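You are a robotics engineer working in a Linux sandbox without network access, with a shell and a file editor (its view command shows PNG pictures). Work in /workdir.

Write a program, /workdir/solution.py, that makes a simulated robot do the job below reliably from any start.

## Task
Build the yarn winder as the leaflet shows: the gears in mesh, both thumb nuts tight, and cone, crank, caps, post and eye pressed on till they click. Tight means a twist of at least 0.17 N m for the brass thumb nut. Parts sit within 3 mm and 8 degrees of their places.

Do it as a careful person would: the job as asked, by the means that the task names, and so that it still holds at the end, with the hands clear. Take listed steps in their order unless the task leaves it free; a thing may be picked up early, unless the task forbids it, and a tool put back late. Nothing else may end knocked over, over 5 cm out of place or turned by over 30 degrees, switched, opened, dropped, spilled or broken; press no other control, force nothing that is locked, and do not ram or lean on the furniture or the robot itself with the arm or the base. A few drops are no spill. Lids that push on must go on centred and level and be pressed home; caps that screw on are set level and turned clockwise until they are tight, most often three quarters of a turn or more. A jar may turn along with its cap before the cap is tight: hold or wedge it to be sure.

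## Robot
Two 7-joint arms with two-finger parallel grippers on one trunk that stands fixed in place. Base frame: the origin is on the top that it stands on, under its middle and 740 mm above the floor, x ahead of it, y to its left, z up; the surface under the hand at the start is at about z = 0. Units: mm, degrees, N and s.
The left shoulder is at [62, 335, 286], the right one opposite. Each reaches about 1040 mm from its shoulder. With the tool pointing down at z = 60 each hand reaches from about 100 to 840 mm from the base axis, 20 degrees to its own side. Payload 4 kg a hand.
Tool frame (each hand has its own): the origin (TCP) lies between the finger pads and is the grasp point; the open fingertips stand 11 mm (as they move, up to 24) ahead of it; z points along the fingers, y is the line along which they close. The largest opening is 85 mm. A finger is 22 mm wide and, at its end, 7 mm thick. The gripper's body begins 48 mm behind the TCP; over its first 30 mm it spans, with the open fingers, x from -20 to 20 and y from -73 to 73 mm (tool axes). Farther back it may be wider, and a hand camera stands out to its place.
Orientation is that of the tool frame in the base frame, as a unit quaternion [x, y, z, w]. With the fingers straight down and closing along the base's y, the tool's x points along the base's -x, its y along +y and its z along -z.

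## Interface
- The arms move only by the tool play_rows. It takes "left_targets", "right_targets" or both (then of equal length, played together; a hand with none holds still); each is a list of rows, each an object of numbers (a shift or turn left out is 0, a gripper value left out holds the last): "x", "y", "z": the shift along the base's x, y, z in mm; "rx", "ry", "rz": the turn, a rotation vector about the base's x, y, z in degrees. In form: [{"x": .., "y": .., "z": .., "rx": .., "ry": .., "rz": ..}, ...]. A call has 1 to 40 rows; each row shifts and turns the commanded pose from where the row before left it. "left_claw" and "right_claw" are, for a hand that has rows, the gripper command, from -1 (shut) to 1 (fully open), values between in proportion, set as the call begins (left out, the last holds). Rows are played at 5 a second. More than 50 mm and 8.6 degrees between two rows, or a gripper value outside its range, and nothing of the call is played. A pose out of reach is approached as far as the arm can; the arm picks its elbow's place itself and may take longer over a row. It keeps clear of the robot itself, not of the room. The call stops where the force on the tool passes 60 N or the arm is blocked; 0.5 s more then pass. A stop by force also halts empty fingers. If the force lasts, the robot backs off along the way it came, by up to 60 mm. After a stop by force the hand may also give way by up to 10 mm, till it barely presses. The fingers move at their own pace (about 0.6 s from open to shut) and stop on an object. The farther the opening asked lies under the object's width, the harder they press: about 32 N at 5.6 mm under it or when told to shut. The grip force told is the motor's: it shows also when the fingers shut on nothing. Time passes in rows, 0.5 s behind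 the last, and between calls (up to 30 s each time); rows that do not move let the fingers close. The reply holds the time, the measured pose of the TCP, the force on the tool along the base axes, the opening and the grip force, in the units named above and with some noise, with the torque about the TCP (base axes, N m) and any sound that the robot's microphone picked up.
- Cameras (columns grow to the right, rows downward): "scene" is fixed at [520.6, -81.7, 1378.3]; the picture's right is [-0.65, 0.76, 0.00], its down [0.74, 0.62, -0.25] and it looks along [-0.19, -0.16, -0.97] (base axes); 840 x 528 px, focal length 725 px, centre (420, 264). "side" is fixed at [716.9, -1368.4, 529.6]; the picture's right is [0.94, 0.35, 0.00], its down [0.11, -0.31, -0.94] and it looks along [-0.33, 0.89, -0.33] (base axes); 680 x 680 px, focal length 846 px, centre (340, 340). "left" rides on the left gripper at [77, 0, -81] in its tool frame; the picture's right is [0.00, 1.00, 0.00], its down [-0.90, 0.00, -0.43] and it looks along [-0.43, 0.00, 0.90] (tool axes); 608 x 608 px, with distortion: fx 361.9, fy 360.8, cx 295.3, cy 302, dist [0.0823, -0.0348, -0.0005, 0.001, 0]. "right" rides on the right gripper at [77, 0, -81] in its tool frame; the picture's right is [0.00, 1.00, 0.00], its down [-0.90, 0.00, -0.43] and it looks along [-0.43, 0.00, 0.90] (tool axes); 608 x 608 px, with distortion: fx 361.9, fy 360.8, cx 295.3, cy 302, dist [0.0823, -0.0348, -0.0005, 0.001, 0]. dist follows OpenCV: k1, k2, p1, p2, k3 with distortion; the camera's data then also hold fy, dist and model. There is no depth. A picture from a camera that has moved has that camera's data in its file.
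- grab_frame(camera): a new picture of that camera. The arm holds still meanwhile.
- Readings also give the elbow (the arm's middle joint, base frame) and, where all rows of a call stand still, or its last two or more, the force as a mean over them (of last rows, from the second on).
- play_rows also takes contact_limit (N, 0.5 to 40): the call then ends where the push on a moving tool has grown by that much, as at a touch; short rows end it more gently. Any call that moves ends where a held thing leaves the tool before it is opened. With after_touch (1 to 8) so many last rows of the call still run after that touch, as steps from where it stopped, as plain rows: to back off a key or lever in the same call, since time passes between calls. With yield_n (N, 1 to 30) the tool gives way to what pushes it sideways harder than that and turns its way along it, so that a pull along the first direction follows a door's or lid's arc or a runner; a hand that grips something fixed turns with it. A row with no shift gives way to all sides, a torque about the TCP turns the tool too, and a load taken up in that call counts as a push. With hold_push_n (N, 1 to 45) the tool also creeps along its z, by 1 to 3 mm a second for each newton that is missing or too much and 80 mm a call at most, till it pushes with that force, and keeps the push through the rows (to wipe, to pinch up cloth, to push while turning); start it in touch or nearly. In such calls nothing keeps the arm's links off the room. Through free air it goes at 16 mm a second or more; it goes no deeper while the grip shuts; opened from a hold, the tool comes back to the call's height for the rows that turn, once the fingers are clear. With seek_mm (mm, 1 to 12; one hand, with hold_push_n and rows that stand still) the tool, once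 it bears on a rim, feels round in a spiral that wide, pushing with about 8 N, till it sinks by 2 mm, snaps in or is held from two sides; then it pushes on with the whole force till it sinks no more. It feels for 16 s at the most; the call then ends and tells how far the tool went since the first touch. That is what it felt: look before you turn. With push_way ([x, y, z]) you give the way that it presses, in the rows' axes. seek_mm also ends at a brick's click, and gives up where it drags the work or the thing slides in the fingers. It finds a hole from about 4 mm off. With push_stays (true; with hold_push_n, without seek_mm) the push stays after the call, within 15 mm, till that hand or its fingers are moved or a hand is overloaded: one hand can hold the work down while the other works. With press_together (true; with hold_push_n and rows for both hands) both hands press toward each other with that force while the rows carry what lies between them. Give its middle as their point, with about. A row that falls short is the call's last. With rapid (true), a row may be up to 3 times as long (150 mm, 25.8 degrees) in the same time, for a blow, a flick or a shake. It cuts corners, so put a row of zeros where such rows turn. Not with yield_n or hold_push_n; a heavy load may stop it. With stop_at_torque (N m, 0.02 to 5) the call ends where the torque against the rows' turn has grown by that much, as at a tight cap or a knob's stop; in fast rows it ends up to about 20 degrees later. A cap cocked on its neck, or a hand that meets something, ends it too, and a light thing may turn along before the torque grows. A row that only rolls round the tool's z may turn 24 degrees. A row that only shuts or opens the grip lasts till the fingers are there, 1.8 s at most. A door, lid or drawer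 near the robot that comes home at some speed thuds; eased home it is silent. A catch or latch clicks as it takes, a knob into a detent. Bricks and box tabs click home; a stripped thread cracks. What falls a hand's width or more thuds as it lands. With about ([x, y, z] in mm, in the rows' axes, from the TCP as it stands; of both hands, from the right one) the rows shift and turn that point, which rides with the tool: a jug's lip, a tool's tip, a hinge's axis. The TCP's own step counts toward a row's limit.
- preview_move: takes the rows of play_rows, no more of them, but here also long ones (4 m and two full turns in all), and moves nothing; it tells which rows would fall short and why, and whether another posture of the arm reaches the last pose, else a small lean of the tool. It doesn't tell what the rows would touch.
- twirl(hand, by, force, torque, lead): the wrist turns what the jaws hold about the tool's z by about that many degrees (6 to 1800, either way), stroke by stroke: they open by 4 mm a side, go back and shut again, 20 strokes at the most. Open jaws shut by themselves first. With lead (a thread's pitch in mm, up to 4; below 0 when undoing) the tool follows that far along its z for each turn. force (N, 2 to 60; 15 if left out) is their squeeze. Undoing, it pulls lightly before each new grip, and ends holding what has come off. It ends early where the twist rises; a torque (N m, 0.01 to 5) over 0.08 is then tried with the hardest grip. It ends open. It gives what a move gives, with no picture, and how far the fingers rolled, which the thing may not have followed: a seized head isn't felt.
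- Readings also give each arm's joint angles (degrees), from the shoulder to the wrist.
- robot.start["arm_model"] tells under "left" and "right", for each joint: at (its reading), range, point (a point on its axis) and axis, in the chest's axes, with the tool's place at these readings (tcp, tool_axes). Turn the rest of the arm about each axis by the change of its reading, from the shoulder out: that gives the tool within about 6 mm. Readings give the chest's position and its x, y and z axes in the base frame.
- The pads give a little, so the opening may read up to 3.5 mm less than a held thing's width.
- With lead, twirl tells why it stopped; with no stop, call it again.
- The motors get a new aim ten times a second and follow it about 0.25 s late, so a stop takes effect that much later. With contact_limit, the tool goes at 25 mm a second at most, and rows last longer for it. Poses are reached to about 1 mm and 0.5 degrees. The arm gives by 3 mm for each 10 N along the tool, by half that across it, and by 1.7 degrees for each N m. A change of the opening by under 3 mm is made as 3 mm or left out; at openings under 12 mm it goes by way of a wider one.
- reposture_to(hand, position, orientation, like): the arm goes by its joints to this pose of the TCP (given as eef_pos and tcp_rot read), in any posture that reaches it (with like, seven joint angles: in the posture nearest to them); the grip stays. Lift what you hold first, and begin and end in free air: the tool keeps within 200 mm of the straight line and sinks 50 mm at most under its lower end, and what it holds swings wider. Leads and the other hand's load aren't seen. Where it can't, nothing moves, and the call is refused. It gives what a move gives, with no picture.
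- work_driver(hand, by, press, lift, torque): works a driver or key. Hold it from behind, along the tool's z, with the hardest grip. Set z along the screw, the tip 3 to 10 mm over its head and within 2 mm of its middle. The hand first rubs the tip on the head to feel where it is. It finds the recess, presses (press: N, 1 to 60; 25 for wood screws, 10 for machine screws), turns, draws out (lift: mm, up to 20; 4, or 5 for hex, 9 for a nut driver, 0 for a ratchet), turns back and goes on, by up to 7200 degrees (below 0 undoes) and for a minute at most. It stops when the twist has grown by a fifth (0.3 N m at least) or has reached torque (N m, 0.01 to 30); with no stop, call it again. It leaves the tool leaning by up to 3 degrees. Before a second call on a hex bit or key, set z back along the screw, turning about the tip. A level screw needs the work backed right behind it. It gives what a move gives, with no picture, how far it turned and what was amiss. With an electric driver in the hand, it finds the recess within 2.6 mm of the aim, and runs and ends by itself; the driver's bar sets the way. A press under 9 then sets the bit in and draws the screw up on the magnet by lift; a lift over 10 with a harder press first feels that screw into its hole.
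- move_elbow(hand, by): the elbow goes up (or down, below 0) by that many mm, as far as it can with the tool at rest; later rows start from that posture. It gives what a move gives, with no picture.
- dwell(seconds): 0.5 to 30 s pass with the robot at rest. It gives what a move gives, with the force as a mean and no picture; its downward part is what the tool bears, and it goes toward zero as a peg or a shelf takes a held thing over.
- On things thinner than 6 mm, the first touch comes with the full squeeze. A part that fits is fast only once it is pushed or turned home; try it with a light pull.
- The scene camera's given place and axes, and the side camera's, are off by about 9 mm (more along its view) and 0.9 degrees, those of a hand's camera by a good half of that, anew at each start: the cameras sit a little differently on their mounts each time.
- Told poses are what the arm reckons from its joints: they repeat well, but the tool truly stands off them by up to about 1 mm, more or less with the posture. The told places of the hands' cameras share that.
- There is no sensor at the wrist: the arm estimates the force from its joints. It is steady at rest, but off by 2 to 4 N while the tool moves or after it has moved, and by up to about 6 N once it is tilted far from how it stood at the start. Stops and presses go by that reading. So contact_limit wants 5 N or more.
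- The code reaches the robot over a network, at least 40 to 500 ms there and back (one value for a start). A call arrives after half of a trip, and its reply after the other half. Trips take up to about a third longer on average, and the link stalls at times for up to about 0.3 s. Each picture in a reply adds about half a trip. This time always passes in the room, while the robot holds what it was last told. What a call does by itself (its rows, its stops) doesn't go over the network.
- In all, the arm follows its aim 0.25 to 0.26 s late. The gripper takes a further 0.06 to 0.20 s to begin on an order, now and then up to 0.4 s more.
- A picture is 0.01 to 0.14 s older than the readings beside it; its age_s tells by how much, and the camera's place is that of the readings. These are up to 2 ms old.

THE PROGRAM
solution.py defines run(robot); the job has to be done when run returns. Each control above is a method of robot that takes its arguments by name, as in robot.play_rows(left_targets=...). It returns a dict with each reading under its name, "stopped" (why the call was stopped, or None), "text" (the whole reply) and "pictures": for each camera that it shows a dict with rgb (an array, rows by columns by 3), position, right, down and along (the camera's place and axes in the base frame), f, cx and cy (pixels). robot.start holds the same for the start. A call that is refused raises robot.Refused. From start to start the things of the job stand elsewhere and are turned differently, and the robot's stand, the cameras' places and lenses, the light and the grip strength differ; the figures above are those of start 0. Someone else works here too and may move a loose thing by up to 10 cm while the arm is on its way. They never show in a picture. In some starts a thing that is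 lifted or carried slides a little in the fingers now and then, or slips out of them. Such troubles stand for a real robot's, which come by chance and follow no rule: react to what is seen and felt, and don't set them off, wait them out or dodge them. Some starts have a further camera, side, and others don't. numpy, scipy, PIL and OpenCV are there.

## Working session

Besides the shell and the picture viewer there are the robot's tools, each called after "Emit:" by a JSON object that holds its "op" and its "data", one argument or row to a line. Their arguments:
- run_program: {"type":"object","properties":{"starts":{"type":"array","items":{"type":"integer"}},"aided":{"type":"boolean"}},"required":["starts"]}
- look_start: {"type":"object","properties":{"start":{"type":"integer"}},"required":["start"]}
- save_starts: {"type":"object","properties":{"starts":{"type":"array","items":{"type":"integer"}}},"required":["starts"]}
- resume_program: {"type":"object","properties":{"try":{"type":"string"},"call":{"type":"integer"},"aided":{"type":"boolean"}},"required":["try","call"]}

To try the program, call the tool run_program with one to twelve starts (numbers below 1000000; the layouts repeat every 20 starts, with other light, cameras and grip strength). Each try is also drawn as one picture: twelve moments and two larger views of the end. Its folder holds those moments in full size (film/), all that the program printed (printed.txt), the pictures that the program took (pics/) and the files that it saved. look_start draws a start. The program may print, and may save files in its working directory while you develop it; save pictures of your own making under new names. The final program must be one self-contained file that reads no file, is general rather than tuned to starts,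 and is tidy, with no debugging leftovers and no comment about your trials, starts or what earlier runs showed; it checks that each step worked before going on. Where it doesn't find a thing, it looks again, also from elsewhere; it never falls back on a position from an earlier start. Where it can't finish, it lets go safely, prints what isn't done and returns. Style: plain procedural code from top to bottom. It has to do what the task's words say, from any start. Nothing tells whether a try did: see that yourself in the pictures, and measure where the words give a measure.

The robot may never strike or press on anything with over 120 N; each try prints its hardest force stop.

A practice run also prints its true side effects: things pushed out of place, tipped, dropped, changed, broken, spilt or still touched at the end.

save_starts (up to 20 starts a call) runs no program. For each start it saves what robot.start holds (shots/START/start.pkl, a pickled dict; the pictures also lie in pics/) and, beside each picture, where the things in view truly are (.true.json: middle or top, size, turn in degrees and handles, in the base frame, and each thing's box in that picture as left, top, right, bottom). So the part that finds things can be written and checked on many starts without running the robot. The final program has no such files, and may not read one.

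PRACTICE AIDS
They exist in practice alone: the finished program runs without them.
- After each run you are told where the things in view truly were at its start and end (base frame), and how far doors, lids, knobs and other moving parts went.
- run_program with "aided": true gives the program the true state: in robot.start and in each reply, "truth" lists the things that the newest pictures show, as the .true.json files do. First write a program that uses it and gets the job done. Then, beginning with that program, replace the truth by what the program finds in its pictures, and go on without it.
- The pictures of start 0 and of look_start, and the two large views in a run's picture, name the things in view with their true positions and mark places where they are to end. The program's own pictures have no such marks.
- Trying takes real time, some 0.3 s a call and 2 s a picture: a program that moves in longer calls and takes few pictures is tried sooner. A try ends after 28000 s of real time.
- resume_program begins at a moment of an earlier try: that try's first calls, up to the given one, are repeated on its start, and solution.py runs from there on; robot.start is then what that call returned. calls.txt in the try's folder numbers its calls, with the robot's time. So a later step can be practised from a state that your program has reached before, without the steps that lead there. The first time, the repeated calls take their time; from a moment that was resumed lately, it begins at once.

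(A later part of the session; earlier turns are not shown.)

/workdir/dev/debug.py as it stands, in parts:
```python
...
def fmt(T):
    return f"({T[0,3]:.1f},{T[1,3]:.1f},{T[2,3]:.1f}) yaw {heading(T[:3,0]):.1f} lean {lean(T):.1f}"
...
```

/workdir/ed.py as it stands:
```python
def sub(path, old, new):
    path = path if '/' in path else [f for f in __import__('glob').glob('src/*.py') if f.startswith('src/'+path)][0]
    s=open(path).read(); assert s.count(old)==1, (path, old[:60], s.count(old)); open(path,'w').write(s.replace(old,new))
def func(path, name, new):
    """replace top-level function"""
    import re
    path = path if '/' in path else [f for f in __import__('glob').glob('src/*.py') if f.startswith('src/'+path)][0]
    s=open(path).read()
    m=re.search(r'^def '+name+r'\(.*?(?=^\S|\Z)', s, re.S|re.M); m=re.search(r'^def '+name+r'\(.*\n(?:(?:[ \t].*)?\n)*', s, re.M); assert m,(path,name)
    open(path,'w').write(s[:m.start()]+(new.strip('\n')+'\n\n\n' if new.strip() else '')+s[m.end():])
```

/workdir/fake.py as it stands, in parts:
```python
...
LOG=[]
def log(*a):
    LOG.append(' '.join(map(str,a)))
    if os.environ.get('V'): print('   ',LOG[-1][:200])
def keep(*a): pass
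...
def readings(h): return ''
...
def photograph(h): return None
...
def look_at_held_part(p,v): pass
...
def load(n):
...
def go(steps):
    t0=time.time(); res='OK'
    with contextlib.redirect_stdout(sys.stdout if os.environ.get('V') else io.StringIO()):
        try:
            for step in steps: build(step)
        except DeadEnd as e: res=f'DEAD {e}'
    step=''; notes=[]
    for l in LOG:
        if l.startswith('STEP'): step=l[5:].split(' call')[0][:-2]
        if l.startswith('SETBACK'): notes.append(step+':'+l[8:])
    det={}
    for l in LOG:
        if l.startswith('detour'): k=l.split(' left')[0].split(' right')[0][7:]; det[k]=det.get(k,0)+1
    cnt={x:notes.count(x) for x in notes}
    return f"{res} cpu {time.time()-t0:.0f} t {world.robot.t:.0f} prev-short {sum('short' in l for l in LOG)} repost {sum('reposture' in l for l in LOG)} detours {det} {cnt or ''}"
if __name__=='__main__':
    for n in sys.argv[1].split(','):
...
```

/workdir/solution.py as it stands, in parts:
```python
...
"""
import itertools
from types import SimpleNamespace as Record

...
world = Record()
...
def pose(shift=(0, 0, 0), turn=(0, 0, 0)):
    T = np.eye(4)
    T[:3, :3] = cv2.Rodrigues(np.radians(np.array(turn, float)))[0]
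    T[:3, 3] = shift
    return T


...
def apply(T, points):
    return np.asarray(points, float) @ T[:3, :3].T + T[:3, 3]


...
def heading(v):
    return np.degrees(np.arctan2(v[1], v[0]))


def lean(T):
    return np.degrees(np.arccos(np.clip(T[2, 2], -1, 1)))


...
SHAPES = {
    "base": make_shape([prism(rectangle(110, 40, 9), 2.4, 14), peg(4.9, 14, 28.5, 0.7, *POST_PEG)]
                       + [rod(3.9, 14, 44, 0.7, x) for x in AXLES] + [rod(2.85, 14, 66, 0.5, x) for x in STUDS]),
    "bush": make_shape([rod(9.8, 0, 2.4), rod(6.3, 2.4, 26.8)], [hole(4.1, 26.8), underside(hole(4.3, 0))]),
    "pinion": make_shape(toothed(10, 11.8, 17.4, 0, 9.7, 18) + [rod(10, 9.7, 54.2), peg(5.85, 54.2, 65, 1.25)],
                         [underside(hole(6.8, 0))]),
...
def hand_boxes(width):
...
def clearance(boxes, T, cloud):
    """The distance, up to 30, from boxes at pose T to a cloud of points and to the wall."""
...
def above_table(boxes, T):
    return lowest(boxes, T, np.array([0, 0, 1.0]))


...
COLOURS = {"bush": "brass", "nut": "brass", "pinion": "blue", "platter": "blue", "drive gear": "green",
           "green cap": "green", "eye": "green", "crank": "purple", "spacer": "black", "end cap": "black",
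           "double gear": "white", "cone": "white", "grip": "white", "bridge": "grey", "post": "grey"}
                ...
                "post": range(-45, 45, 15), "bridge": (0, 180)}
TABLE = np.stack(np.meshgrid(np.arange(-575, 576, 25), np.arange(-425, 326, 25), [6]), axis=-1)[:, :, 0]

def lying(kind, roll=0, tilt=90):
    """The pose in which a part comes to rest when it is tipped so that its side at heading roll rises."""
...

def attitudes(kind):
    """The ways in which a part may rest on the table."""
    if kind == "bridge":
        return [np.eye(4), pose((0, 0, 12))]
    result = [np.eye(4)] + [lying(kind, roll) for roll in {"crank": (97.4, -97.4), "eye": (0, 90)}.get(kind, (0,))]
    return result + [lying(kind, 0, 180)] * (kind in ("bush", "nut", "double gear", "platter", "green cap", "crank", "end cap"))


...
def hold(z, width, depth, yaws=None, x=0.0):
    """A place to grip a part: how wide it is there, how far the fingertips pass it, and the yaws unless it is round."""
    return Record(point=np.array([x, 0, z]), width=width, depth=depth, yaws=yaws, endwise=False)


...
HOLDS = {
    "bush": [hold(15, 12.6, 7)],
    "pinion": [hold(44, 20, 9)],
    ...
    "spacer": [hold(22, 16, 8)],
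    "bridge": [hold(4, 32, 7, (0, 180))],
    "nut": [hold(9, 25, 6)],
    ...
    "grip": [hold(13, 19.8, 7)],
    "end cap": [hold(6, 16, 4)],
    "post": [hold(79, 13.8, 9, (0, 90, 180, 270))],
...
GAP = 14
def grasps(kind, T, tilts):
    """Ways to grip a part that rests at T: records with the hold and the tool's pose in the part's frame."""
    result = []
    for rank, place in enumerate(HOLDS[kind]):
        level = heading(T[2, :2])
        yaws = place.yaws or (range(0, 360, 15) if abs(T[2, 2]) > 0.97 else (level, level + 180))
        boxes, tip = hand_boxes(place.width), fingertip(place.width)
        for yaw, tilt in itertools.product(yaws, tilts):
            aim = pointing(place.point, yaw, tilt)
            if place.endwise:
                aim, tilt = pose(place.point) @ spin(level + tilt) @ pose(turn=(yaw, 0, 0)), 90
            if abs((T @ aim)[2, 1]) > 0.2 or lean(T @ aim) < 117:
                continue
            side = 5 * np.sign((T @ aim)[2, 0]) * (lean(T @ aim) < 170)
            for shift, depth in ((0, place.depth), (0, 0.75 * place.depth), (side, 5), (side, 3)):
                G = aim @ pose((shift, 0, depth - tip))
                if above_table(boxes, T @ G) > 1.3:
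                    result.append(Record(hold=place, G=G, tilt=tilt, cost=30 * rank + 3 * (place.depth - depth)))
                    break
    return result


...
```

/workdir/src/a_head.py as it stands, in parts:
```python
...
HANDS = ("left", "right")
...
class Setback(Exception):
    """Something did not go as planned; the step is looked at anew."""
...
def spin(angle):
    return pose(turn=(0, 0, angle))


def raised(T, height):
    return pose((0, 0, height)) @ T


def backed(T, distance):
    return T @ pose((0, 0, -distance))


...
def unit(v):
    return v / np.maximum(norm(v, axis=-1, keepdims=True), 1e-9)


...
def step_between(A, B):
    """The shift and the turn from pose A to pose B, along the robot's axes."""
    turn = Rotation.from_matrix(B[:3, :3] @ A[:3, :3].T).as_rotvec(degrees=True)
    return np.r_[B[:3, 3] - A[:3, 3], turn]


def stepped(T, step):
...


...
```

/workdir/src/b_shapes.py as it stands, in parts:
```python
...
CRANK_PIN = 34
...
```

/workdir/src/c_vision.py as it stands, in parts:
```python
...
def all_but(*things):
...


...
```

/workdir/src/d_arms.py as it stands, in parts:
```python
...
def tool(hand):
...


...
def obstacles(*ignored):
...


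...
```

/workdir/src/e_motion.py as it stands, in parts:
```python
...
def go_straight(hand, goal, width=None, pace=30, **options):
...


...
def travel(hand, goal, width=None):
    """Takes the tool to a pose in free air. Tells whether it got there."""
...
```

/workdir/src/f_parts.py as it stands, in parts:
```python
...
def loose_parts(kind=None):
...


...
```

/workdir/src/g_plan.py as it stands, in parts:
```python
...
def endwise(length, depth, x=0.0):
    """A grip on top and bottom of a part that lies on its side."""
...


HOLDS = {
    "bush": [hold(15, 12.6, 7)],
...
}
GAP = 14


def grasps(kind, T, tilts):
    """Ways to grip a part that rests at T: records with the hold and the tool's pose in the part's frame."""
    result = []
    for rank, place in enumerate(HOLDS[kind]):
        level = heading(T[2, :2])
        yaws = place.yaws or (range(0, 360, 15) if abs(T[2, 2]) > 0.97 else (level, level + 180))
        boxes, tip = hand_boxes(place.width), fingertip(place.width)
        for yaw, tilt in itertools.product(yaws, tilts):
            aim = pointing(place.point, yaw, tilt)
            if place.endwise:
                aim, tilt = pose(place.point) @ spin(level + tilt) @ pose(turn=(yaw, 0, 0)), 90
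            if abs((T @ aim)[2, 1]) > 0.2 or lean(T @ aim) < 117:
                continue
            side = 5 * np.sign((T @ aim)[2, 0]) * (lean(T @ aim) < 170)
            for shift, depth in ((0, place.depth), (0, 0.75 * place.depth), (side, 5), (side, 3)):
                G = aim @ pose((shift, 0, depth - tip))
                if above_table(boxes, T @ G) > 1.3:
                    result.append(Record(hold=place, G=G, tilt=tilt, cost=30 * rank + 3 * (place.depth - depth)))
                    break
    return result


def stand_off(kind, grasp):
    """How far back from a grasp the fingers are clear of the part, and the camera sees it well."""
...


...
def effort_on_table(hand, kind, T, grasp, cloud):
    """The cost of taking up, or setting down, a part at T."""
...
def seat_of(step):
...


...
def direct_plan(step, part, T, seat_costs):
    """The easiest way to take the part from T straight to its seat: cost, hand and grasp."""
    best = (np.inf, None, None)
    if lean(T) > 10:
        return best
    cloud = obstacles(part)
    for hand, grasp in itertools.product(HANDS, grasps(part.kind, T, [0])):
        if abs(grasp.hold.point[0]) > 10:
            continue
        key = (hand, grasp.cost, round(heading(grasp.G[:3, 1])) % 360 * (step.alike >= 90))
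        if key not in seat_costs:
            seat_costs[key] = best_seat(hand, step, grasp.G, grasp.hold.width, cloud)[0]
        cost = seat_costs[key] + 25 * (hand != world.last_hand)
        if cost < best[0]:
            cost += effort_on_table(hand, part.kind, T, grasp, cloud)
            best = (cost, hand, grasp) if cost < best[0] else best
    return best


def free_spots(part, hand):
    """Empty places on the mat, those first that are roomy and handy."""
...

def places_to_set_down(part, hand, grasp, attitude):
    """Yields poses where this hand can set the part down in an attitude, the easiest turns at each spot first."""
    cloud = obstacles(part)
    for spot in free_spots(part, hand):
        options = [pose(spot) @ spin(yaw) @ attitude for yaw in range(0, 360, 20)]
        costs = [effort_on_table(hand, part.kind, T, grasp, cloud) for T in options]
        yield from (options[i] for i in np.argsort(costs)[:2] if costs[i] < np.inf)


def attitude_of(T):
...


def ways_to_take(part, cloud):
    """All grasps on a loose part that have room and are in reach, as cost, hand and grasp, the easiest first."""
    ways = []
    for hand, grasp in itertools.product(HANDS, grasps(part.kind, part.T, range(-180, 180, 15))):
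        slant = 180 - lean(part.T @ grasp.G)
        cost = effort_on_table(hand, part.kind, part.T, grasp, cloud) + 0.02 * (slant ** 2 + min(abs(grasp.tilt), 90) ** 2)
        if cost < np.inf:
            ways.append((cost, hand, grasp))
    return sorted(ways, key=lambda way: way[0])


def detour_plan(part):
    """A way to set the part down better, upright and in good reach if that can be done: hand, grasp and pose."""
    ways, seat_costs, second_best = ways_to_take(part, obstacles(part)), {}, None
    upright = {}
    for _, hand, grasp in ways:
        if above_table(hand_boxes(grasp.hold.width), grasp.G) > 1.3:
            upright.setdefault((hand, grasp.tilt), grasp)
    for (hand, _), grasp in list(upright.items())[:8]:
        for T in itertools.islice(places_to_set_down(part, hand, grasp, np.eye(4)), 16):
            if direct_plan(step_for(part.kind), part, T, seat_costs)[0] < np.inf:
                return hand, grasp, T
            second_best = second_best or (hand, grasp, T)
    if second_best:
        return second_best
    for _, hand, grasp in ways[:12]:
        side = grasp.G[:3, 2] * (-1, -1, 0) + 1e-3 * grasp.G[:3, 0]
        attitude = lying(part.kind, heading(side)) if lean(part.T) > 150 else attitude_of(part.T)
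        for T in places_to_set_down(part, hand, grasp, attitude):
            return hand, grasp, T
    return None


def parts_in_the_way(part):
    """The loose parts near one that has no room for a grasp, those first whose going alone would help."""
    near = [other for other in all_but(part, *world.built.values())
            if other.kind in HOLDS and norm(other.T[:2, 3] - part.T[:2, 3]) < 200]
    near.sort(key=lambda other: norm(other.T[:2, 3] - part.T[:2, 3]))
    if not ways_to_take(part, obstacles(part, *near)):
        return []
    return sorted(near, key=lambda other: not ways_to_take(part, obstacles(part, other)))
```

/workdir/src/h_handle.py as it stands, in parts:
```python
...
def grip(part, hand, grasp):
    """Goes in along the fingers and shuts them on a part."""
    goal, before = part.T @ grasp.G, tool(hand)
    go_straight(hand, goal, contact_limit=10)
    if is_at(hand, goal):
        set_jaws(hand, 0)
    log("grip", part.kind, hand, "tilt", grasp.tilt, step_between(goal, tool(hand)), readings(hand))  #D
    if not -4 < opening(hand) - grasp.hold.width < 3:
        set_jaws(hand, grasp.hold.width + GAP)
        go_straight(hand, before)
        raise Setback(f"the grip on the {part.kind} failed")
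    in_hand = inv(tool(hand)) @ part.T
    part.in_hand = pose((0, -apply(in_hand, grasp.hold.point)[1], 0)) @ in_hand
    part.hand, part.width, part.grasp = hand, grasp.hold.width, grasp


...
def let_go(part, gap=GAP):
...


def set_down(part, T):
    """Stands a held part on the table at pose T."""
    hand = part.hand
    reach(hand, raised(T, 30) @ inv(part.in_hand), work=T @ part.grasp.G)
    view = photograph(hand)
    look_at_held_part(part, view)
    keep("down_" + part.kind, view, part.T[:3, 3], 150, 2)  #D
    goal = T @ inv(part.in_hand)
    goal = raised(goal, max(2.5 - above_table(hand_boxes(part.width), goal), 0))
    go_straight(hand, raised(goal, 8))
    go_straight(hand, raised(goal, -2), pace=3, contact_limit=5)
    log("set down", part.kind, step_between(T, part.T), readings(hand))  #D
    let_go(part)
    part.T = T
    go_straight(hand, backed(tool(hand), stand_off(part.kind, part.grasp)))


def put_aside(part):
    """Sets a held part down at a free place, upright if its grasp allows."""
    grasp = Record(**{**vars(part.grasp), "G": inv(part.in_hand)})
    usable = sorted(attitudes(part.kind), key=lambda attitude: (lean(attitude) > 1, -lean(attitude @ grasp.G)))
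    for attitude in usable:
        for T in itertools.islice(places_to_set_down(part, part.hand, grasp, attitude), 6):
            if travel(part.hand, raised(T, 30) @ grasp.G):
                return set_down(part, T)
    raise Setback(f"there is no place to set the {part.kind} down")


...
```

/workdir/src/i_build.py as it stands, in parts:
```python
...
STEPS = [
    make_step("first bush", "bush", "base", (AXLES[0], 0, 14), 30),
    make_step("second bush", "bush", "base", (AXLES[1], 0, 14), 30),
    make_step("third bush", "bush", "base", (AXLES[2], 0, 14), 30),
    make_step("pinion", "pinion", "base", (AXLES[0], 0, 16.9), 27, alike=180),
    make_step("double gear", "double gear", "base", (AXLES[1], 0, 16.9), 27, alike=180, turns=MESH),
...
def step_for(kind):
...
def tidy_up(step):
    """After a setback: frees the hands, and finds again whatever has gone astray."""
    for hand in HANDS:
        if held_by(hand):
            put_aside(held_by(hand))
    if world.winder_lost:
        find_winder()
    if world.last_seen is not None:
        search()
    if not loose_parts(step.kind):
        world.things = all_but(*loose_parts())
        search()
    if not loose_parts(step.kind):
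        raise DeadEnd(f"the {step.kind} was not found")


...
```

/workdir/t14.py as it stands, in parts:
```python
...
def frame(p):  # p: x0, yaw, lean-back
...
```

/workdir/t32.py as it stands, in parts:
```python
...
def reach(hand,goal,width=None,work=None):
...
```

```bash
cd /workdir && grep -l "left the tool" runs/*/log.txt runs/*/printed.txt 2>/dev/null; grep -h -B3 -A3 "left the tool" runs/025_start7/log.txt | cut -c1-220 | head -30; ls runs | wc -l; cat sm.py; cat ed.py; cat rs.py; cat mk.py
```

```text
runs/025_start7/log.txt
[309s c84 p26] STEP third bush 0 call 110
[315s c86 p27] look bush [ 1.  -0.8 -0.   0.   0.   0. ] fit 0.81 share 1.01 score 0.73
[322s c89 p27] grip bush right tilt 0 [ 0.6 -0.2  0.2  0.1 -0.1  0. ] F [0.23, 1.24, 0.36] M [-0.12, -0.08, 0.12] w 12.9 g 30.3
[329s c92 p27]    stopped: play_rows stopped in row 22 (right hand): the held thing left the tool; the commanded pose is now the measured one
[329s c92 p27]    SOUND heard: thud | stopped in row 22 (right hand): the held thing left the tool; the commanded pose is now the measured one
[329s c92 p27] SETBACK the bush slipped out of the fingers
[334s c94 p28] search 0 ['bush'] [ 512. -307.    6.] []
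[334s c94 p28] found bush (499.5,-249.1,10.0) yaw 45.4 lean 98.2 rank 0.43 weight 0.6
38
import sys,glob,re
# short summary of runs: anomalies only
for d in sorted(glob.glob('runs/'+sys.argv[1]+'*')):
    try: L=open(d+'/log.txt').read().split('\n')
    except Exception: print(d,'no log'); continue
    pr=open(d+'/printed.txt').read().strip().split('\n')
    print('==',d[5:],L[-2][:60],'|',' / '.join(pr[-3:])[-260:])
    step='setup'; ns=0; out=[]
    for l in L:
        m=re.match(r'\[(\d+)s c(\d+) p(\d+)\] (.*)',l)
        if not m: continue
        t=m[4].strip(); show=None
        if t.startswith('search'): ns+=1; continue
        if ns and not t.startswith(('found','preview','reposture','stopped')): out.append(f'  {step}: {ns} search views'); ns=0
        if t.startswith('STEP'): step=re.sub(r' \d+ call.*','',t[5:]); continue
        f=lambda pat:float(re.search(pat,t)[1])
        if t.startswith(('SETBACK','DEAD','gone','refused','find winder','stopped','reposture','nudge')) or 'USED' in t: show=t
        elif t.startswith('detour'): show=re.sub(r'\.\d','',t)
        elif t.startswith('SOUND') and 'snap' not in t: show=t
        elif t.startswith('look') and f(r'score (\S+)')<0.33: show=t
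        elif t.startswith('check') and (f(r'\] (\S+) ')<0.28 or abs(float(t.split('[')[1].split()[2]))>1.8): show=t
        elif t.startswith('winder') and float(t.split()[-1])<0.42: show=t
        elif t.startswith('twist') and step!='platter': show=t
        elif t.startswith('pressed') and step not in('crank',): show=t
        elif t.startswith('in hand') and f(r'\] (\S+) ')<0.3: show=t
        if show: out.append(f'  {step} p{m[3]}: '+re.sub(r'\s+',' ',re.sub(r'; the commanded pose.*','',show))[:int(sys.argv[2]) if len(sys.argv)>2 else 130])
    print('\n'.join(out[:45]))
def sub(path, old, new):
    path = path if '/' in path else [f for f in __import__('glob').glob('src/*.py') if f.startswith('src/'+path)][0]
    s=open(path).read(); assert s.count(old)==1, (path, old[:60], s.count(old)); open(path,'w').write(s.replace(old,new))
def func(path, name, new):
    """replace top-level function"""
    import re
    path = path if '/' in path else [f for f in __import__('glob').glob('src/*.py') if f.startswith('src/'+path)][0]
    s=open(path).read()
    m=re.search(r'^def '+name+r'\(.*?(?=^\S|\Z)', s, re.S|re.M); m=re.search(r'^def '+name+r'\(.*\n(?:(?:[ \t].*)?\n)*', s, re.M); assert m,(path,name)
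    open(path,'w').write(s[:m.start()]+(new.strip('\n')+'\n\n\n' if new.strip() else '')+s[m.end():])
# usage: rs.py statefile firststep [laststep]  -> solution.py that resumes there
import sys,base64,zlib,subprocess
data=base64.b64encode(zlib.compress(open(sys.argv[1],'rb').read())).decode()
last=sys.argv[3] if len(sys.argv)>3 else 'eye'
open('dev/state.py','w').write(f'''STATE="{data}"
def _run(robot):
    import base64, zlib
    vars(world).update(_pickle.loads(zlib.decompress(base64.b64decode(STATE))))
    world.robot, world.now, world.shots, world.postures = robot, robot.start, [], {{}}
    world.calls = vars(world).get('count', 0)
    if 'first_views' not in vars(world): world.first_views = {{h: photograph(h) for h in HANDS}}; world.last_seen = None
    names = [s.name for s in STEPS]
    try:
        for step in STEPS[names.index({sys.argv[2]!r}):names.index({last!r}) + 1]: build(step)
    except DeadEnd as e: log('DEAD END', e)
    clear_hands()
''')
subprocess.run(['python3','mk.py','dev/state.py'])
import sys,glob,re
# usage: mk.py [final] [extra files...]
final='final' in sys.argv
extra=[a for a in sys.argv[1:] if a.endswith('.py')]
out=sys.argv[sys.argv.index('-o')+1] if '-o' in sys.argv else 'solution.py'
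extra=[e for e in extra if e!=out]
parts=[open(f).read().strip('\n') for f in sorted(glob.glob('src/*.py'))]
s='\n\n\n'.join(parts)+'\n'
if final:
    s=''.join(l for l in s.splitlines(True) if not l.rstrip().endswith('#D')).replace('Refused as e:','Refused:')
else:
    s+='\n\n'+open('dev/debug.py').read()+''.join('\n\n'+open(e).read() for e in extra)
compile(s,out,'exec');open(out,'w').write(s);print(out,len(s.splitlines()),'lines')
```

```bash
cd /workdir && ls runs/025_start7 | head -80 | tr '\n' ' '; echo; cat runs/025_start7/printed.txt | cut -c1-200 | head -20; tail -30 runs/025_start7/calls.txt | cut -c1-150 | head -8; grep -n "USED" runs/025_start*/log.txt | cut -c1-220 | head -20
```

```text
calls.txt film film.png log.txt o003_calib.jpg o006_calib.jpg o021_take_bush.jpg o022_line_bush.jpg o023_done_bush.jpg o024_take_bush.jpg o025_line_bush.jpg o026_done_bush.jpg o027_take_bush.jpg o029_take_bush.jpg o030_down_bush.jpg o031_take_bush.jpg o032_down_bush.jpg o033_take_bush.jpg o034_down_bush.jpg o035_take_bush.jpg o036_down_bush.jpg o037_take_bush.jpg o038_down_bush.jpg o039_take_bush.jpg o040_down_bush.jpg o041_take_bush.jpg o042_down_bush.jpg o043_take_bush.jpg o044_down_bush.jpg o045_take_bush.jpg o046_down_bush.jpg o047_take_bush.jpg o048_down_bush.jpg o049_take_bush.jpg o050_down_bush.jpg o051_take_bush.jpg o052_down_bush.jpg o053_take_bush.jpg o054_down_bush.jpg o055_take_bush.jpg o056_down_bush.jpg o057_take_bush.jpg o058_down_bush.jpg o059_take_bush.jpg o060_down_bush.jpg o061_take_bush.jpg o062_down_bush.jpg o063_take_bush.jpg o064_down_bush.jpg o065_take_bush.jpg o066_down_bush.jpg o067_take_bush.jpg o068_down_bush.jpg o069_take_bush.jpg o070_down_bush.jpg o071_take_bush.jpg o072_down_bush.jpg o073_take_bush.jpg o074_down_bush.jpg o075_take_bush.jpg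 o076_down_bush.jpg o077_take_bush.jpg o078_down_bush.jpg o079_take_bush.jpg o080_down_bush.jpg o081_take_bush.jpg o082_down_bush.jpg o083_take_bush.jpg o084_down_bush.jpg o085_take_bush.jpg o086_down_bush.jpg pics printed.txt shots.pkl solution.py state_first_bush_0.pkl state_second_bush_0.pkl state_third_bush_0.pkl state_third_bush_1.pkl state_third_bush_2.pkl 
third bush: the bush slipped out of the fingers
third bush: the bush could not be brought to hand
third bush: the bush could not be brought to hand
third bush: the bush could not be brought to hand
third bush: no hand can get at the bush
third bush: no hand can get at the bush
third bush: no hand can get at the bush
third bush: no hand can get at the bush
third bush: no hand can get at the bush
third bush: no hand can get at the bush
Stopped: the third bush could not be built in. Not done: third bush, pinion, double gear, drive gear, first spacer, second spacer, bridge, first nut, second nut, platter, cone, green cap, crank, grip,
503 869.2 s grab_frame
504 871.2 s play_rows
505 873.9 s play_rows
506 875.5 s play_rows
507 876.8 s play_rows
508 877.4 s preview_move
509 878.8 s play_rows
510 879.2 s grab_frame
runs/025_start2/log.txt:240:[963s c408 p63] in hand crank [-1.6 -1.5  0.1  0.  -0.   1.9] 0.42 USED [-2.  -1.3  0.3  0.  -1.3  0.5] 0.59
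runs/025_start2/log.txt:244:[994s c422 p65] in hand crank [-0.8 -0.1 -0.4 -0.  -0.   0. ] 0.35 USED [ 0.8 -0.1 -2.1  0.   0.2  0.1] 0.52
runs/025_start2/log.txt:309:[1175s c508 p82] in hand eye [ 1.5 -0.3  0.  -0.   0.   0.5] 0.23 USED [-1.  -0.9 -2.6 -0.   1.6  1.8] 0.46
runs/025_start7/log.txt:80:[354s c102 p30] in hand bush [-1.5 -0.1  0.  -0.   0.  -0. ] 0.48 USED [-0.9  0.   0.4  0.   4.1 -0.5] 0.69
runs/025_start7/log.txt:95:[417s c138 p36] in hand bush [-0.6  0.4 -0.  -0.   0.   1. ] 0.50 USED [-1.1  0.5  0.9 -0.   2.1  0.2] 0.68
```

```bash
cd /workdir && cp -r src /tmp/src_026 && cat > /tmp/e1.py <<'EOF'
from ed import *
func('f_parts','attitudes','''
@functools.cache
def attitudes(kind):
    """The ways in which a part may rest on the table."""
    if kind == "bridge":
        return [np.eye(4), pose((0, 0, 12))]
    result = [np.eye(4)]
    steepest = 110 if kind in ("spacer", "grip", "cone", "post", "eye", "pinion", "drive gear") else 180
    for roll, tilt in itertools.product({"crank": (97.4, -97.4), "eye": (0, 90)}.get(kind, (0,)), (90, 180, 135, 35)):
        T = lying(kind, roll, tilt)
        if lean(T) < steepest + 15 and all(norm(T[2, :3] - other[2, :3]) > 0.1 for other in result):
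            result.append(T)
    return result
''')
sub('a_','import itertools\n','import functools\nimport itertools\n')
EOF
python3 /tmp/e1.py && python3 mk.py && cat > t40.py <<'EOF'
exec(open('solution.py').read())
for k in COLOURS:
    print(k, SHAPES[k].centroid.round(1), [(round(lean(T)), round(T[2,3],1), round(heading(T[2,:2]))) for T in attitudes(k)], '|', [round(lean(lying(k,0,t))) for t in range(0,181,15)])
EOF
python3 t40.py
```

```text
solution.py 1985 lines
bush [-0.  0. 12.] [(0, np.float64(0.0), 0), (98, np.float64(10.1), 0), (180, np.float64(26.8), 0)] | [0, 0, 0, 98, 98, 98, 98, 98, 98, 98, 98, 180, 180]
nut [-0.  -0.   8.2] [(0, np.float64(0.0), 0), (90, np.float64(12.5), 0), (180, np.float64(14.0), 0)] | [0, 0, 0, 0, 0, 90, 90, 90, 180, 180, 180, 180, 180]
pinion [-0.   0.  25.3] [(0, np.float64(0.0), 0), (99, np.float64(18.0), 0)] | [0, 0, 0, 99, 99, 99, 99, 99, 99, 99, 99, 99, 180]
platter [-0.  -0.   8.7] [(0, np.float64(0.0), 0), (90, np.float64(28.0), 0), (180, np.float64(26.8), 0), (137, np.float64(26.8), 0)] | [0, 0, 0, 0, 0, 90, 90, 137, 137, 137, 180, 180, 180]
drive gear [-0.   0.  22.2] [(0, np.float64(0.0), 0), (119, np.float64(35.8), 0), (31, np.float64(5.1), 0)] | [0, 0, 31, 31, 31, 119, 119, 119, 119, 119, 119, 119, 180]
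green cap [-0.   0.   8.3] [(0, np.float64(0.0), 0), (99, np.float64(14.9), 0), (180, np.float64(14.0), 0)] | [0, 0, 0, 0, 99, 99, 99, 99, 180, 180, 180, 180, 180]
eye [ 0.   0.  11.8] [(0, np.float64(0.0), 0), (90, np.float64(7.9), 0), (108, np.float64(11.8), 0), (86, np.float64(7.9), 90)] | [0, 0, 0, 90, 90, 90, 90, 90, 108, 108, 108, 108, 180]
crank [17.5 -0.   8.9] [(0, np.float64(0.0), 0), (90, np.float64(13.2), 97), (180, np.float64(44.9), 97), (90, np.float64(13.2), -97)] | [0, 0, 0, 0, 0, 90, 90, 144, 144, 144, 144, 144, 144]
spacer [-0.  0. 16.] [(0, np.float64(0.0), 0), (90, np.float64(7.9), 0)] | [0, 0, 90, 90, 90, 90, 90, 90, 90, 90, 90, 180, 180]
end cap [-0.  -0.   7.5] [(0, np.float64(0.0), 0), (90, np.float64(8.0), 0), (180, np.float64(12.8), 0), (133, np.float64(12.5), 0)] | [0, 0, 0, 0, 90, 90, 90, 90, 133, 133, 180, 180, 180]
double gear [-0. -0. 12.] [(0, np.float64(0.0), 0), (123, np.float64(27.4), 0), (180, np.float64(37.0), 0)] | [0, 0, 0, 0, 0, 123, 123, 123, 123, 123, 123, 180, 180]
cone [-0.   0.  35.1] [(0, np.float64(0.0), 0), (96, np.float64(20.9), 0)] | [0, 0, 0, 96, 96, 96, 96, 96, 96, 96, 96, 96, 180]
grip [-0. -0. 12.] [(0, np.float64(0.0), 0), (90, np.float64(9.9), 0)] | [0, 0, 0, 90, 90, 90, 90, 90, 90, 90, 180, 180, 180]
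bridge [0. 0. 4.] [(0, np.float64(0.0), 0), (0, np.float64(12.0), 0)] | [0, 0, 0, 0, 0, 0, 90, 180, 180, 180, 180, 180, 180]
post [ 0.   0.  40.3] [(0, np.float64(0.0), 0), (92, np.float64(10.8), 0)] | [0, 92, 92, 92, 92, 92, 92, 92, 92, 92, 92, 92, 180]
```

```bash
cd /workdir && cat > /tmp/e1.py <<'EOF'
from ed import *
sub('f_parts','@functools.cache\n','')
func('f_parts','attitudes','''
@functools.cache
def attitudes(kind):
    """The ways in which a part may rest on the table."""
    if kind == "bridge":
        return [np.eye(4), pose((0, 0, 12))]
    on_a_side = [lying(kind, roll) for roll in {"crank": (97.4, -97.4), "eye": (0, 90)}.get(kind, (0,))]
    return [np.eye(4)] + on_a_side + [lying(kind, 0, tilt) for tilt in OTHER_TILTS.get(kind, ())]
''')
sub('f_parts','TABLE = np.stack','''OTHER_TILTS = {"bush": [180], "nut": [180], "platter": [135, 180], "drive gear": [35], "double gear": [180],
               "green cap": [180], "end cap": [135, 180], "crank": [180]}
TABLE = np.stack''')
sub('g_','"bush": [hold(15, 12.6, 7)],','"bush": [hold(15, 12.6, 7), hold(21, 12.6, 7)],')
sub('g_','hold(4, 32, 7, (0, 180))','hold(5, 32, 8, (0, 180))')
sub('g_','"end cap": [hold(6, 16, 4)],','"end cap": [hold(6, 16, 4), hold(8.5, 16, 4)],')
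sub('g_','''            side = 5 * np.sign((T @ aim)[2, 0]) * (lean(T @ aim) < 170)
            for shift, depth in ((0, place.depth), (0, 0.75 * place.depth), (side, 5), (side, 3)):
                G = aim @ pose((shift, 0, depth - tip))
''','''            side = np.sign((T @ aim)[2, 0]) * (lean(T @ aim) < 170)
            for shift, depth in ((0, place.depth), (0, 0.75 * place.depth), (5, 5), (6.5, 4), (7, 3)):
                G = aim @ pose((side * shift, 0, depth - tip))
''')
EOF
python3 /tmp/e1.py && python3 mk.py && cat > t40.py <<'EOF'
exec(open('solution.py').read())
for k in COLOURS:
    for A in attitudes(k):
        out=[]
        for g in grasps(k,A,range(-180,180,15)):
            if abs(A[2,2])>0.97 and g.hold.yaws is None and abs(heading(g.G[:3,1])-90)>1: continue
            own=apply(A,SHAPES[k].cloud)
            c=min(clearance_(hand_boxes(g.hold.width+gap),A@g.G,own) for gap in (4,GAP)) if 0 else None
            world.wall=np.array([-1,0,0,2000])
            c=min(clearance(hand_boxes(g.hold.width+gap),A@g.G,own) for gap in (4,GAP))
            if c<0.8: continue
            up=above_table(hand_boxes(g.hold.width),g.G)
            if up>-9 and lean(A)>5: out.append(f"z{g.hold.point[2]:.0f}t{g.tilt}s{180-lean(A@g.G):.0f}d{max(1.3-up,0):.0f}")
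            elif lean(A)<5 and g.tilt==0 or lean(A)>130: out.append(f"(z{g.hold.point[2]:.0f}t{g.tilt})")
        print(k,round(lean(A)),' '.join(dict.fromkeys(out)))
EOF
python3 t40.py
```

```text
solution.py 1982 lines
bush 0 (z15t0) (z21t0)
bush 98 z15t45s53d2 z21t-60s38d0 z21t45s53d0
bush 180 
nut 0 (z9t0)
nut 90 z9t-60s30d5 z9t-45s45d3 z9t30s60d5 z9t45s45d3
nut 180 (z9t-180)
pinion 0 (z44t0)
pinion 99 z44t-75s24d0 z44t-60s39d0 z44t45s54d0 z44t60s39d0
platter 0 (z19t0)
platter 90 z19t-45s45d0 z19t45s45d0
platter 137 
platter 180 
drive gear 0 (z44t0)
drive gear 119 z44t-75s44d0 z44t60s59d0
drive gear 31 z44t-75s44d0 z44t-60s29d0 z44t-45s14d0 z44t-30s1d0 z44t-15s16d0 z44t0s31d0 z44t15s46d0 z44t30s61d0 z44t-30s61d0 z44t-15s46d0 z44t15s16d0 z44t30s1d0 z44t45s14d0 z44t60s29d0
green cap 0 (z7t0)
green cap 99 z7t-60s39d6 z7t45s54d6
green cap 180 (z7t-180) (z7t-165) (z7t-150) (z7t-135) (z7t120) (z7t135) (z7t150) (z7t165)
eye 0 (z8t0) (z22t0)
eye 90 z22t-60s30d0 z22t-45s45d0 z22t30s60d0 z22t45s45d0
eye 86 z8t-60s26d10 z8t-45s41d9 z8t30s56d6 z8t45s41d9
crank 0 (z7t0) (z31t0)
crank 90 z31t-75s15d4 z31t-60s30d0 z31t-45s45d0 z31t30s60d0 z31t45s45d0
crank 90 z31t-75s15d4 z31t-60s30d0 z31t-45s45d0 z31t30s60d0 z31t45s45d0
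crank 144 (z7t-180) (z7t-165) (z7t-150) (z7t-135) (z7t-120) (z7t-105) (z7t165) (z7t90) (z7t105) (z7t120) (z7t135) (z7t150) (z31t-105) (z31t90) (z31t105)
spacer 0 (z22t0)
spacer 90 z22t-60s30d0 z22t-45s45d0 z22t30s60d0 z22t45s45d0
end cap 0 (z6t0) (z8t0)
end cap 90 z6t30s60d8 z8t-60s30d10 z8t-45s45d8 z8t30s60d5 z8t45s45d8
end cap 133 (z6t-180) (z6t-165) (z6t-150) (z6t-135) (z6t-120) (z6t-105) (z6t-90) (z6t165) (z6t75) (z6t90) (z6t105) (z6t120) (z6t135) (z6t150) (z8t-180) (z8t-165) (z8t-150) (z8t-135) (z8t-120) (z8t-105) (z8t-90) (z8t165) (z8t75) (z8t90) (z8t105) (z8t120) (z8t135) (z8t150)
end cap 180 (z6t-180) (z6t-165) (z6t-150) (z6t-135) (z6t120) (z6t135) (z6t150) (z6t165) (z8t-180)
double gear 0 (z29t0)
double gear 123 
double gear 180 
cone 0 (z50t0) (z59t0)
cone 96 z50t-90s6d7 z50t-75s21d0 z50t-60s36d0 z50t-45s51d0 z50t45s51d0 z50t60s36d0 z59t-90s6d0 z59t-75s21d0 z59t-60s36d0 z59t-45s51d0 z59t45s51d0 z59t60s36d0
grip 0 (z13t0)
grip 90 z13t-60s30d5 z13t-45s45d3 z13t30s60d1 z13t45s45d3
bridge 0 (z5t0)
bridge 0 (z5t0)
post 0 (z79t0)
post 92 z79t-90s2d0 z79t-75s17d0 z79t-60s32d0 z79t-45s47d0 z79t30s62d0 z79t45s47d0 z79t60s32d0 z79t75s17d0
```

```bash
cd /workdir && cat > /tmp/e1.py <<'EOF'
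from ed import *
s=open('src/g_plan.py').read()
a=s.index('HOLDS = {'); b=s.index('GAP = 14')
s=s[:a]+'''SQUARELY = (0, 90, 180, 270)
HOLDS = {
    "bush": [hold(15, 12.6, 7)],
    "pinion": [hold(44, 20, 9)],
    "double gear": [hold(29, 20, 6)],
    "drive gear": [hold(44, 20, 9)],
    "spacer": [hold(22, 16, 8)],
    "bridge": [hold(5, 32, 8, (0, 180))],
    "nut": [hold(9, 25, 6)],
    "platter": [hold(19, 23.8, 6)],
    "cone": [hold(50, 33.5, 8), hold(59, 32, 8)],
    "green cap": [hold(7, 27.9, 5)],
    "crank": [hold(7, 27, 5.5, (0, 180), x=-3)],
    "grip": [hold(13, 19.8, 7)],
    "end cap": [hold(6, 16, 4)],
    "post": [hold(79, 13.8, 9, SQUARELY)],
    "eye": [hold(8, 15.8, 6, (90, 270)), hold(22.2, 18.9, 6, (0, 180))],
}
HOLDS_FOR_MOVING = {
    "bush": [hold(21, 12.6, 7), hold(1.2, 19.6, 4), endwise(26.8, 6)],
    "pinion": [hold(27, 20, 7)],
    "double gear": [hold(5, 52, 5)],
    "drive gear": [hold(16, 58, 5)],
    "spacer": [hold(10, 16, 7), endwise(32, 6)],
    "bridge": [hold(5, 32, 8, (0, 180), x) for x in (-68, 68)],
    "nut": [hold(5.5, 25, 4), endwise(14, 6)],
    "platter": [hold(5, 55.8, 5)],
    "cone": [endwise(77.7, 8)],
    "green cap": [endwise(14, 6)],
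    "crank": [hold(31, 7.7, 7, x=CRANK_PIN), endwise(13, 6, x=5)],
    "grip": [hold(18, 19.8, 7), endwise(24, 6)],
    "end cap": [hold(8.5, 16, 4), endwise(12.8, 6)],
    "post": [hold(45, 13.8, 6, SQUARELY)],
    "eye": [endwise(31.6, 5)],
}
'''+s[b:]
open('src/g_plan.py','w').write(s)
sub('g_','''def grasps(kind, T, tilts):
    """Ways to grip a part that rests at T: records with the hold and the tool's pose in the part's frame."""
    result = []
    for rank, place in enumerate(HOLDS[kind]):''','''def grasps(holds, T, tilts):
    """Ways to grip a part that rests at T: records with the hold and the tool's pose in the part's frame."""
    result = []
    for rank, place in enumerate(holds):''')
sub('g_','''grasps(part.kind, T, [0])):
        if abs(grasp.hold.point[0]) > 10:
            continue
''','''grasps(HOLDS[part.kind], T, [0])):
''')
func('g_','places_to_set_down','''
def release(kind, T, G, width):
    """The pose in which to let a part go for it to come to rest at T, or None.

    Where the hand would lie too flat or touch the table, the part is tipped a little or held a little higher.
    """
    shape, slant = SHAPES[kind], 180 - lean(T @ G)
    foot = norm(shape.corners[shape.corners[:, 2] < 1, :2] - shape.centroid[:2], axis=1).min()
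    safe_tip = 0.6 * heading((shape.centroid[2], foot)) * (lean(T) < 1)
    for tip in np.linspace(0, min(safe_tip, slant), 4):
        tipped = stepped(T, np.r_[0, 0, 0, tip * unit(np.cross((T @ G)[:3, 2], (0, 0, -1)))])
        tipped = raised(tipped, -apply(tipped, shape.corners)[:, 2].min())
        drop = max(1.3 - above_table(hand_boxes(width), tipped @ G), 0)
        if slant - tip < 55 and drop < 1:
            break
    return raised(tipped, drop) if slant - tip < 63 and drop < 8 and abs((T @ G)[2, 1]) < 0.25 else None


def places_to_set_down(part, hand, grasp, attitude):
    """Yields poses where this hand can set the part down in an attitude, the easiest turns at each spot first."""
    cloud, let_go_at = obstacles(part), release(part.kind, attitude, grasp.G, grasp.hold.width)
    for spot in [] if let_go_at is None else free_spots(part, hand):
        places = [pose(spot) @ spin(yaw) for yaw in range(0, 360, 20)]
        costs = [effort_on_table(hand, part.kind, place @ let_go_at, grasp, cloud) for place in places]
        yield from (places[i] @ attitude for i in np.argsort(costs)[:2] if costs[i] < np.inf)
''')
func('g_','ways_to_take','''
def ways_to_take(kind, T, cloud, to_stand=False):
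    """The grasps on a part at T that have room and are in reach, the easiest of each sort, as hand and grasp.

    With to_stand, only those that can set it down upright.
    """
    ways = []
    for grasp in grasps(HOLDS[kind] + HOLDS_FOR_MOVING[kind], T, range(-180, 180, 15)):
        last = release(kind, np.eye(4), grasp.G, grasp.hold.width) if to_stand else T
        if last is not None:
            slants = 180 - np.array([lean(T @ grasp.G), lean(last @ grasp.G)])
            extra = 0.02 * slants @ slants + to_stand * (10 * last[2, 3] + 2 * lean(last))
            ways += [(effort_on_table(hand, kind, T, grasp, cloud) + extra, hand, grasp) for hand in HANDS]
    sorts = {}
    for cost, hand, grasp in sorted(ways, key=lambda way: way[0]):
        if cost < np.inf:
            sorts.setdefault((hand, grasp.tilt, grasp.hold.endwise), (hand, grasp))
    return list(sorts.values())
''')
func('g_','detour_plan','''
def detour_plan(part):
    """A way to set a part down better: hand, grasp and pose.

    It is stood up where it can be built in from, or else laid where it can be stood up from.
    """
    cloud, seat_costs, second_best = obstacles(part), {}, None
    for hand, grasp in ways_to_take(part.kind, part.T, cloud, True)[:8]:
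        for T in itertools.islice(places_to_set_down(part, hand, grasp, np.eye(4)), 16):
            if direct_plan(step_for(part.kind), part, T, seat_costs)[0] < np.inf:
                return hand, grasp, T
            second_best = second_best or (hand, grasp, T)
    for hand, grasp in [] if second_best else ways_to_take(part.kind, part.T, cloud)[:12]:
        side = grasp.G[:3, 2] * (-1, -1, 0) + 1e-3 * grasp.G[:3, 0]
        attitude = lying(part.kind, heading(side)) if lean(part.T) > 150 else attitude_of(part.T)
        for T in itertools.islice(places_to_set_down(part, hand, grasp, attitude), 8):
            if ways_to_take(part.kind, T, cloud, True):
                return hand, grasp, T
            if norm(T[:3, 3] - part.T[:3, 3]) > 50:
                second_best = second_best or (hand, grasp, T)
    return second_best
''')
sub('g_','if not ways_to_take(part, obstacles(part, *near)):','if not ways_to_take(part.kind, part.T, obstacles(part, *near)):')
sub('g_','not ways_to_take(part, obstacles(part, other))','not ways_to_take(part.kind, part.T, obstacles(part, other))')
sub('h_','''    part.hand, part.width, part.grasp = hand, grasp.hold.width, grasp
''','''    part.hand, part.width, part.grasp, part.attitude = hand, grasp.hold.width, grasp, attitude_of(part.T)
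''')
func('h_','set_down','''
def set_down(part, T):
    """Brings a held part to rest on the table at pose T."""
    hand, let_go_at = part.hand, release(part.kind, T, part.grasp.G, part.width)
    reach(hand, raised(let_go_at, 30) @ inv(part.in_hand), work=let_go_at @ part.grasp.G)
    view = photograph(hand)
    look_at_held_part(part, view)
    keep("down_" + part.kind, view, part.T[:3, 3], 150, 2)  #D
    goal = let_go_at @ inv(part.in_hand)
    goal = raised(goal, max(2.5 - above_table(hand_boxes(part.width), goal), 0))
    go_straight(hand, raised(goal, 8))
    go_straight(hand, raised(goal, -2), pace=3, contact_limit=5)
    log("set down", part.kind, step_between(T, part.T), readings(hand))  #D
    let_go(part)
    part.T = T
    go_straight(hand, backed(tool(hand), stand_off(part.kind, part.grasp)))
''')
func('h_','put_aside','''
def put_aside(part):
    """Sets a held part down at a free place: upright if its grasp allows, else as it lay."""
    for attitude in (np.eye(4), part.attitude):
        for T in itertools.islice(places_to_set_down(part, part.hand, part.grasp, attitude), 6):
            if travel(part.hand, raised(release(part.kind, T, part.grasp.G, part.width), 30) @ inv(part.in_hand)):
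                return set_down(part, T)
    raise Setback(f"there is no place to set the {part.kind} down")
''')
EOF
python3 /tmp/e1.py && python3 mk.py && cat > t41.py <<'EOF'
"""offline: drop every kind in every attitude at random places of a layout, fetch it"""
import sys
exec(open("fake.py").read().split("if __name__")[0])
rng=np.random.default_rng(int(sys.argv[2]))
n=int(sys.argv[1])
kinds=sys.argv[3].split(',') if len(sys.argv)>3 else COLOURS
for kind in kinds:
    for A in attitudes(kind)[1:] if kind!='bridge' else attitudes(kind)[:1]:
        load(n); step=step_for(kind)
        for s in STEPS[:STEPS.index(step)]:
            p=loose_parts(s.kind)[0]; p.T=seat_of(s); world.built[s.name]=p
        for p in loose_parts(kind)[1:]: world.things=all_but(p)
        part=loose_parts(kind)[0]
        while True:
            T=world.room@pose((rng.uniform(-200,200),rng.uniform(-160,100),0))@spin(rng.uniform(0,360))@A
            if cdist(apply(T,SHAPES[kind].cloud),obstacles(part)).min()>3 and np.max(np.abs(apply(inv(world.room),T[:3,3])[:2])-(110,40))>0: break
        part.T=T; gap=cdist(apply(T,SHAPES[kind].cloud),obstacles(part)).min()
        r=go([step])
        print(kind,round(lean(A)),fmt(inv(world.room)@T)[:26],'gap %.0f'%gap,r.replace('prev-short','ps'),[l.split(' (')[0].split()[-1] for l in LOG if l.startswith('detour')][:6],flush=True)
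EOF
export OMP_NUM_THREADS=1; (timeout 550 python3 -u t41.py 2 1 > /tmp/o1.txt 2>&1 &); timeout 550 python3 -u t41.py 7 2 > /tmp/o2.txt 2>&1; cut -c1-200 /tmp/o1.txt; echo; cut -c1-200 /tmp/o2.txt
```

```text
solution.py 2021 lines
bush 98 (179.5,-78.9,10.1) yaw -27 gap 29 OK cpu 19 t 47 ps 14 repost 1 detours {'bush': 1}  ['45']
bush 180 (131.1,-53.6,26.8) yaw 17. gap 4 OK cpu 24 t 68 ps 0 repost 0 detours {'bush': 2}  ['-150', '45']
nut 90 (-18.6,-125.1,12.5) yaw 14 gap 77 OK cpu 11 t 54 ps 0 repost 0 detours {'nut': 1}  ['-75']
nut 180 (-118.6,-91.8,14.0) yaw 90 gap 42 OK cpu 23 t 66 ps 0 repost 0 detours {'nut': 2}  ['-150', '60']
pinion 99 (184.7,28.4,18.0) yaw 14.8 gap 21 OK cpu 9 t 42 ps 0 repost 0 detours {'pinion': 1}  ['45']
platter 90 (-89.2,-118.2,28.0) yaw -1 gap 50 OK cpu 11 t 42 ps 0 repost 0 detours {'platter': 1}  ['-45']
platter 137 (6.4,-129.9,26.8) yaw 44.5 gap 62 OK cpu 10 t 44 ps 0 repost 0 detours {'platter': 1}  ['90']
platter 180 (-184.2,-22.6,26.8) yaw -1 gap 38 DEAD the platter could not be built in cpu 66 t 101 ps 43 repost 1 detours {'platter': 17} {'platter:the right arm found no way': 1, 'platter:the grip on 
drive gear 119 (-175.1,6.7,35.8) yaw 126. gap 5 OK cpu 14 t 64 ps 0 repost 0 detours {'drive gear': 2}  ['150', '-75']
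drive gear 31 (37.2,-92.4,5.1) yaw -57.6 gap 17 OK cpu 9 t 36 ps 0 repost 0 detours {'drive gear': 1}  ['-15']
green cap 99 (-140.8,53.1,14.9) yaw 66. gap 6 OK cpu 20 t 58 ps 0 repost 0 detours {'post': 1, 'green cap': 1}  ['0', '75']
green cap 180 (114.8,-110.2,14.0) yaw 10 gap 45 OK cpu 22 t 56 ps 0 repost 0 detours {'green cap': 2}  ['-150', '75']
eye 90 (-123.5,-138.8,7.9) yaw -5 gap 80 OK cpu 8 t 45 ps 0 repost 0 detours {'eye': 1}  ['-45']
eye 86 (144.5,67.9,7.9) yaw 79.9  gap 44 OK cpu 8 t 42 ps 0 repost 0 detours {'eye': 1}  ['30']
crank 90 (-90.4,-158.2,13.2) yaw 14 gap 61 OK cpu 10 t 43 ps 0 repost 0 detours {'crank': 1}  ['75']
crank 90 (185.5,-120.9,13.2) yaw -9 gap 57 OK cpu 12 t 45 ps 0 repost 0 detours {'crank': 1}  ['-45']
crank 144 (-190.2,15.1,18.1) yaw 150 gap 18 OK cpu 9 t 43 ps 0 repost 0 detours {'crank': 1}  ['90']
spacer 90 (132.5,-143.7,7.9) yaw -62 gap 55 OK cpu 15 t 39 ps 0 repost 0 detours {'spacer': 1}  ['60']
end cap 90 (-134.2,-62.5,8.0) yaw 114 gap 32 OK cpu 10 t 40 ps 0 repost 0 detours {'end cap': 1}  ['75']
end cap 133 (76.5,-113.6,12.5) yaw -37 gap 67 OK cpu 19 t 78 ps 0 repost 0 detours {'end cap': 2}  ['-150', '75']

bush 98 (-95.4,-82.4,10.1) yaw 113 gap 16 OK cpu 21 t 54 ps 16 repost 1 detours {'bush': 1} {'first bush:the right arm found no way': 1} ['-75']
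bush 180 (-163.2,-4.0,26.8) yaw 82. gap 7 DEAD the first bush could not be built in cpu 107 t 72 ps 143 repost 15 detours {'bush': 4} {'first bush:the right arm found no way': 10, 'first bush :the rig
nut 90 (-124.8,-145.7,12.5) yaw 9 gap 5 OK cpu 17 t 71 ps 1 repost 0 detours {'nut': 2}  ['120', '-60']
nut 180 (-43.4,-111.3,14.0) yaw -5 gap 17 OK cpu 60 t 83 ps 50 repost 3 detours {'nut': 3} {'first nut:the right arm found no way': 1} ['-150', '-150', '-60']
pinion 99 (-119.2,70.0,18.0) yaw 64. gap 8 OK cpu 24 t 72 ps 0 repost 0 detours {'bridge': 1, 'pinion': 1}  ['0', '75']
platter 90 (139.7,7.6,28.0) yaw 146.4 gap 16 OK cpu 17 t 34 ps 6 repost 0 detours {'platter': 1}  ['-45']
platter 137 (131.7,-30.5,26.8) yaw 69. gap 3 DEAD the platter could not be built in cpu 21 t 0 ps 0 repost 0 detours {} {'platter:no hand can get at the platter': 10, 'platter :no hand can get at the 
platter 180 (-159.7,-150.0,26.8) yaw 7 gap 38 DEAD the platter could not be built in cpu 202 t 75 ps 398 repost 10 detours {'platter': 17} {'platter:the right arm found no way': 6, 'platter:the left a
drive gear 119 (106.4,-54.1,35.8) yaw -10 gap 8 OK cpu 17 t 36 ps 24 repost 1 detours {'drive gear': 1} {'drive gear:the right arm found no way': 1} ['60']
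drive gear 31 (-131.3,-112.9,5.1) yaw -1 gap 27 OK cpu 9 t 31 ps 0 repost 0 detours {'drive gear': 1}  ['-15']
green cap 99 (-154.9,-154.8,14.9) yaw 1 gap 109 OK cpu 11 t 45 ps 12 repost 1 detours {'green cap': 1}  ['-60']
```

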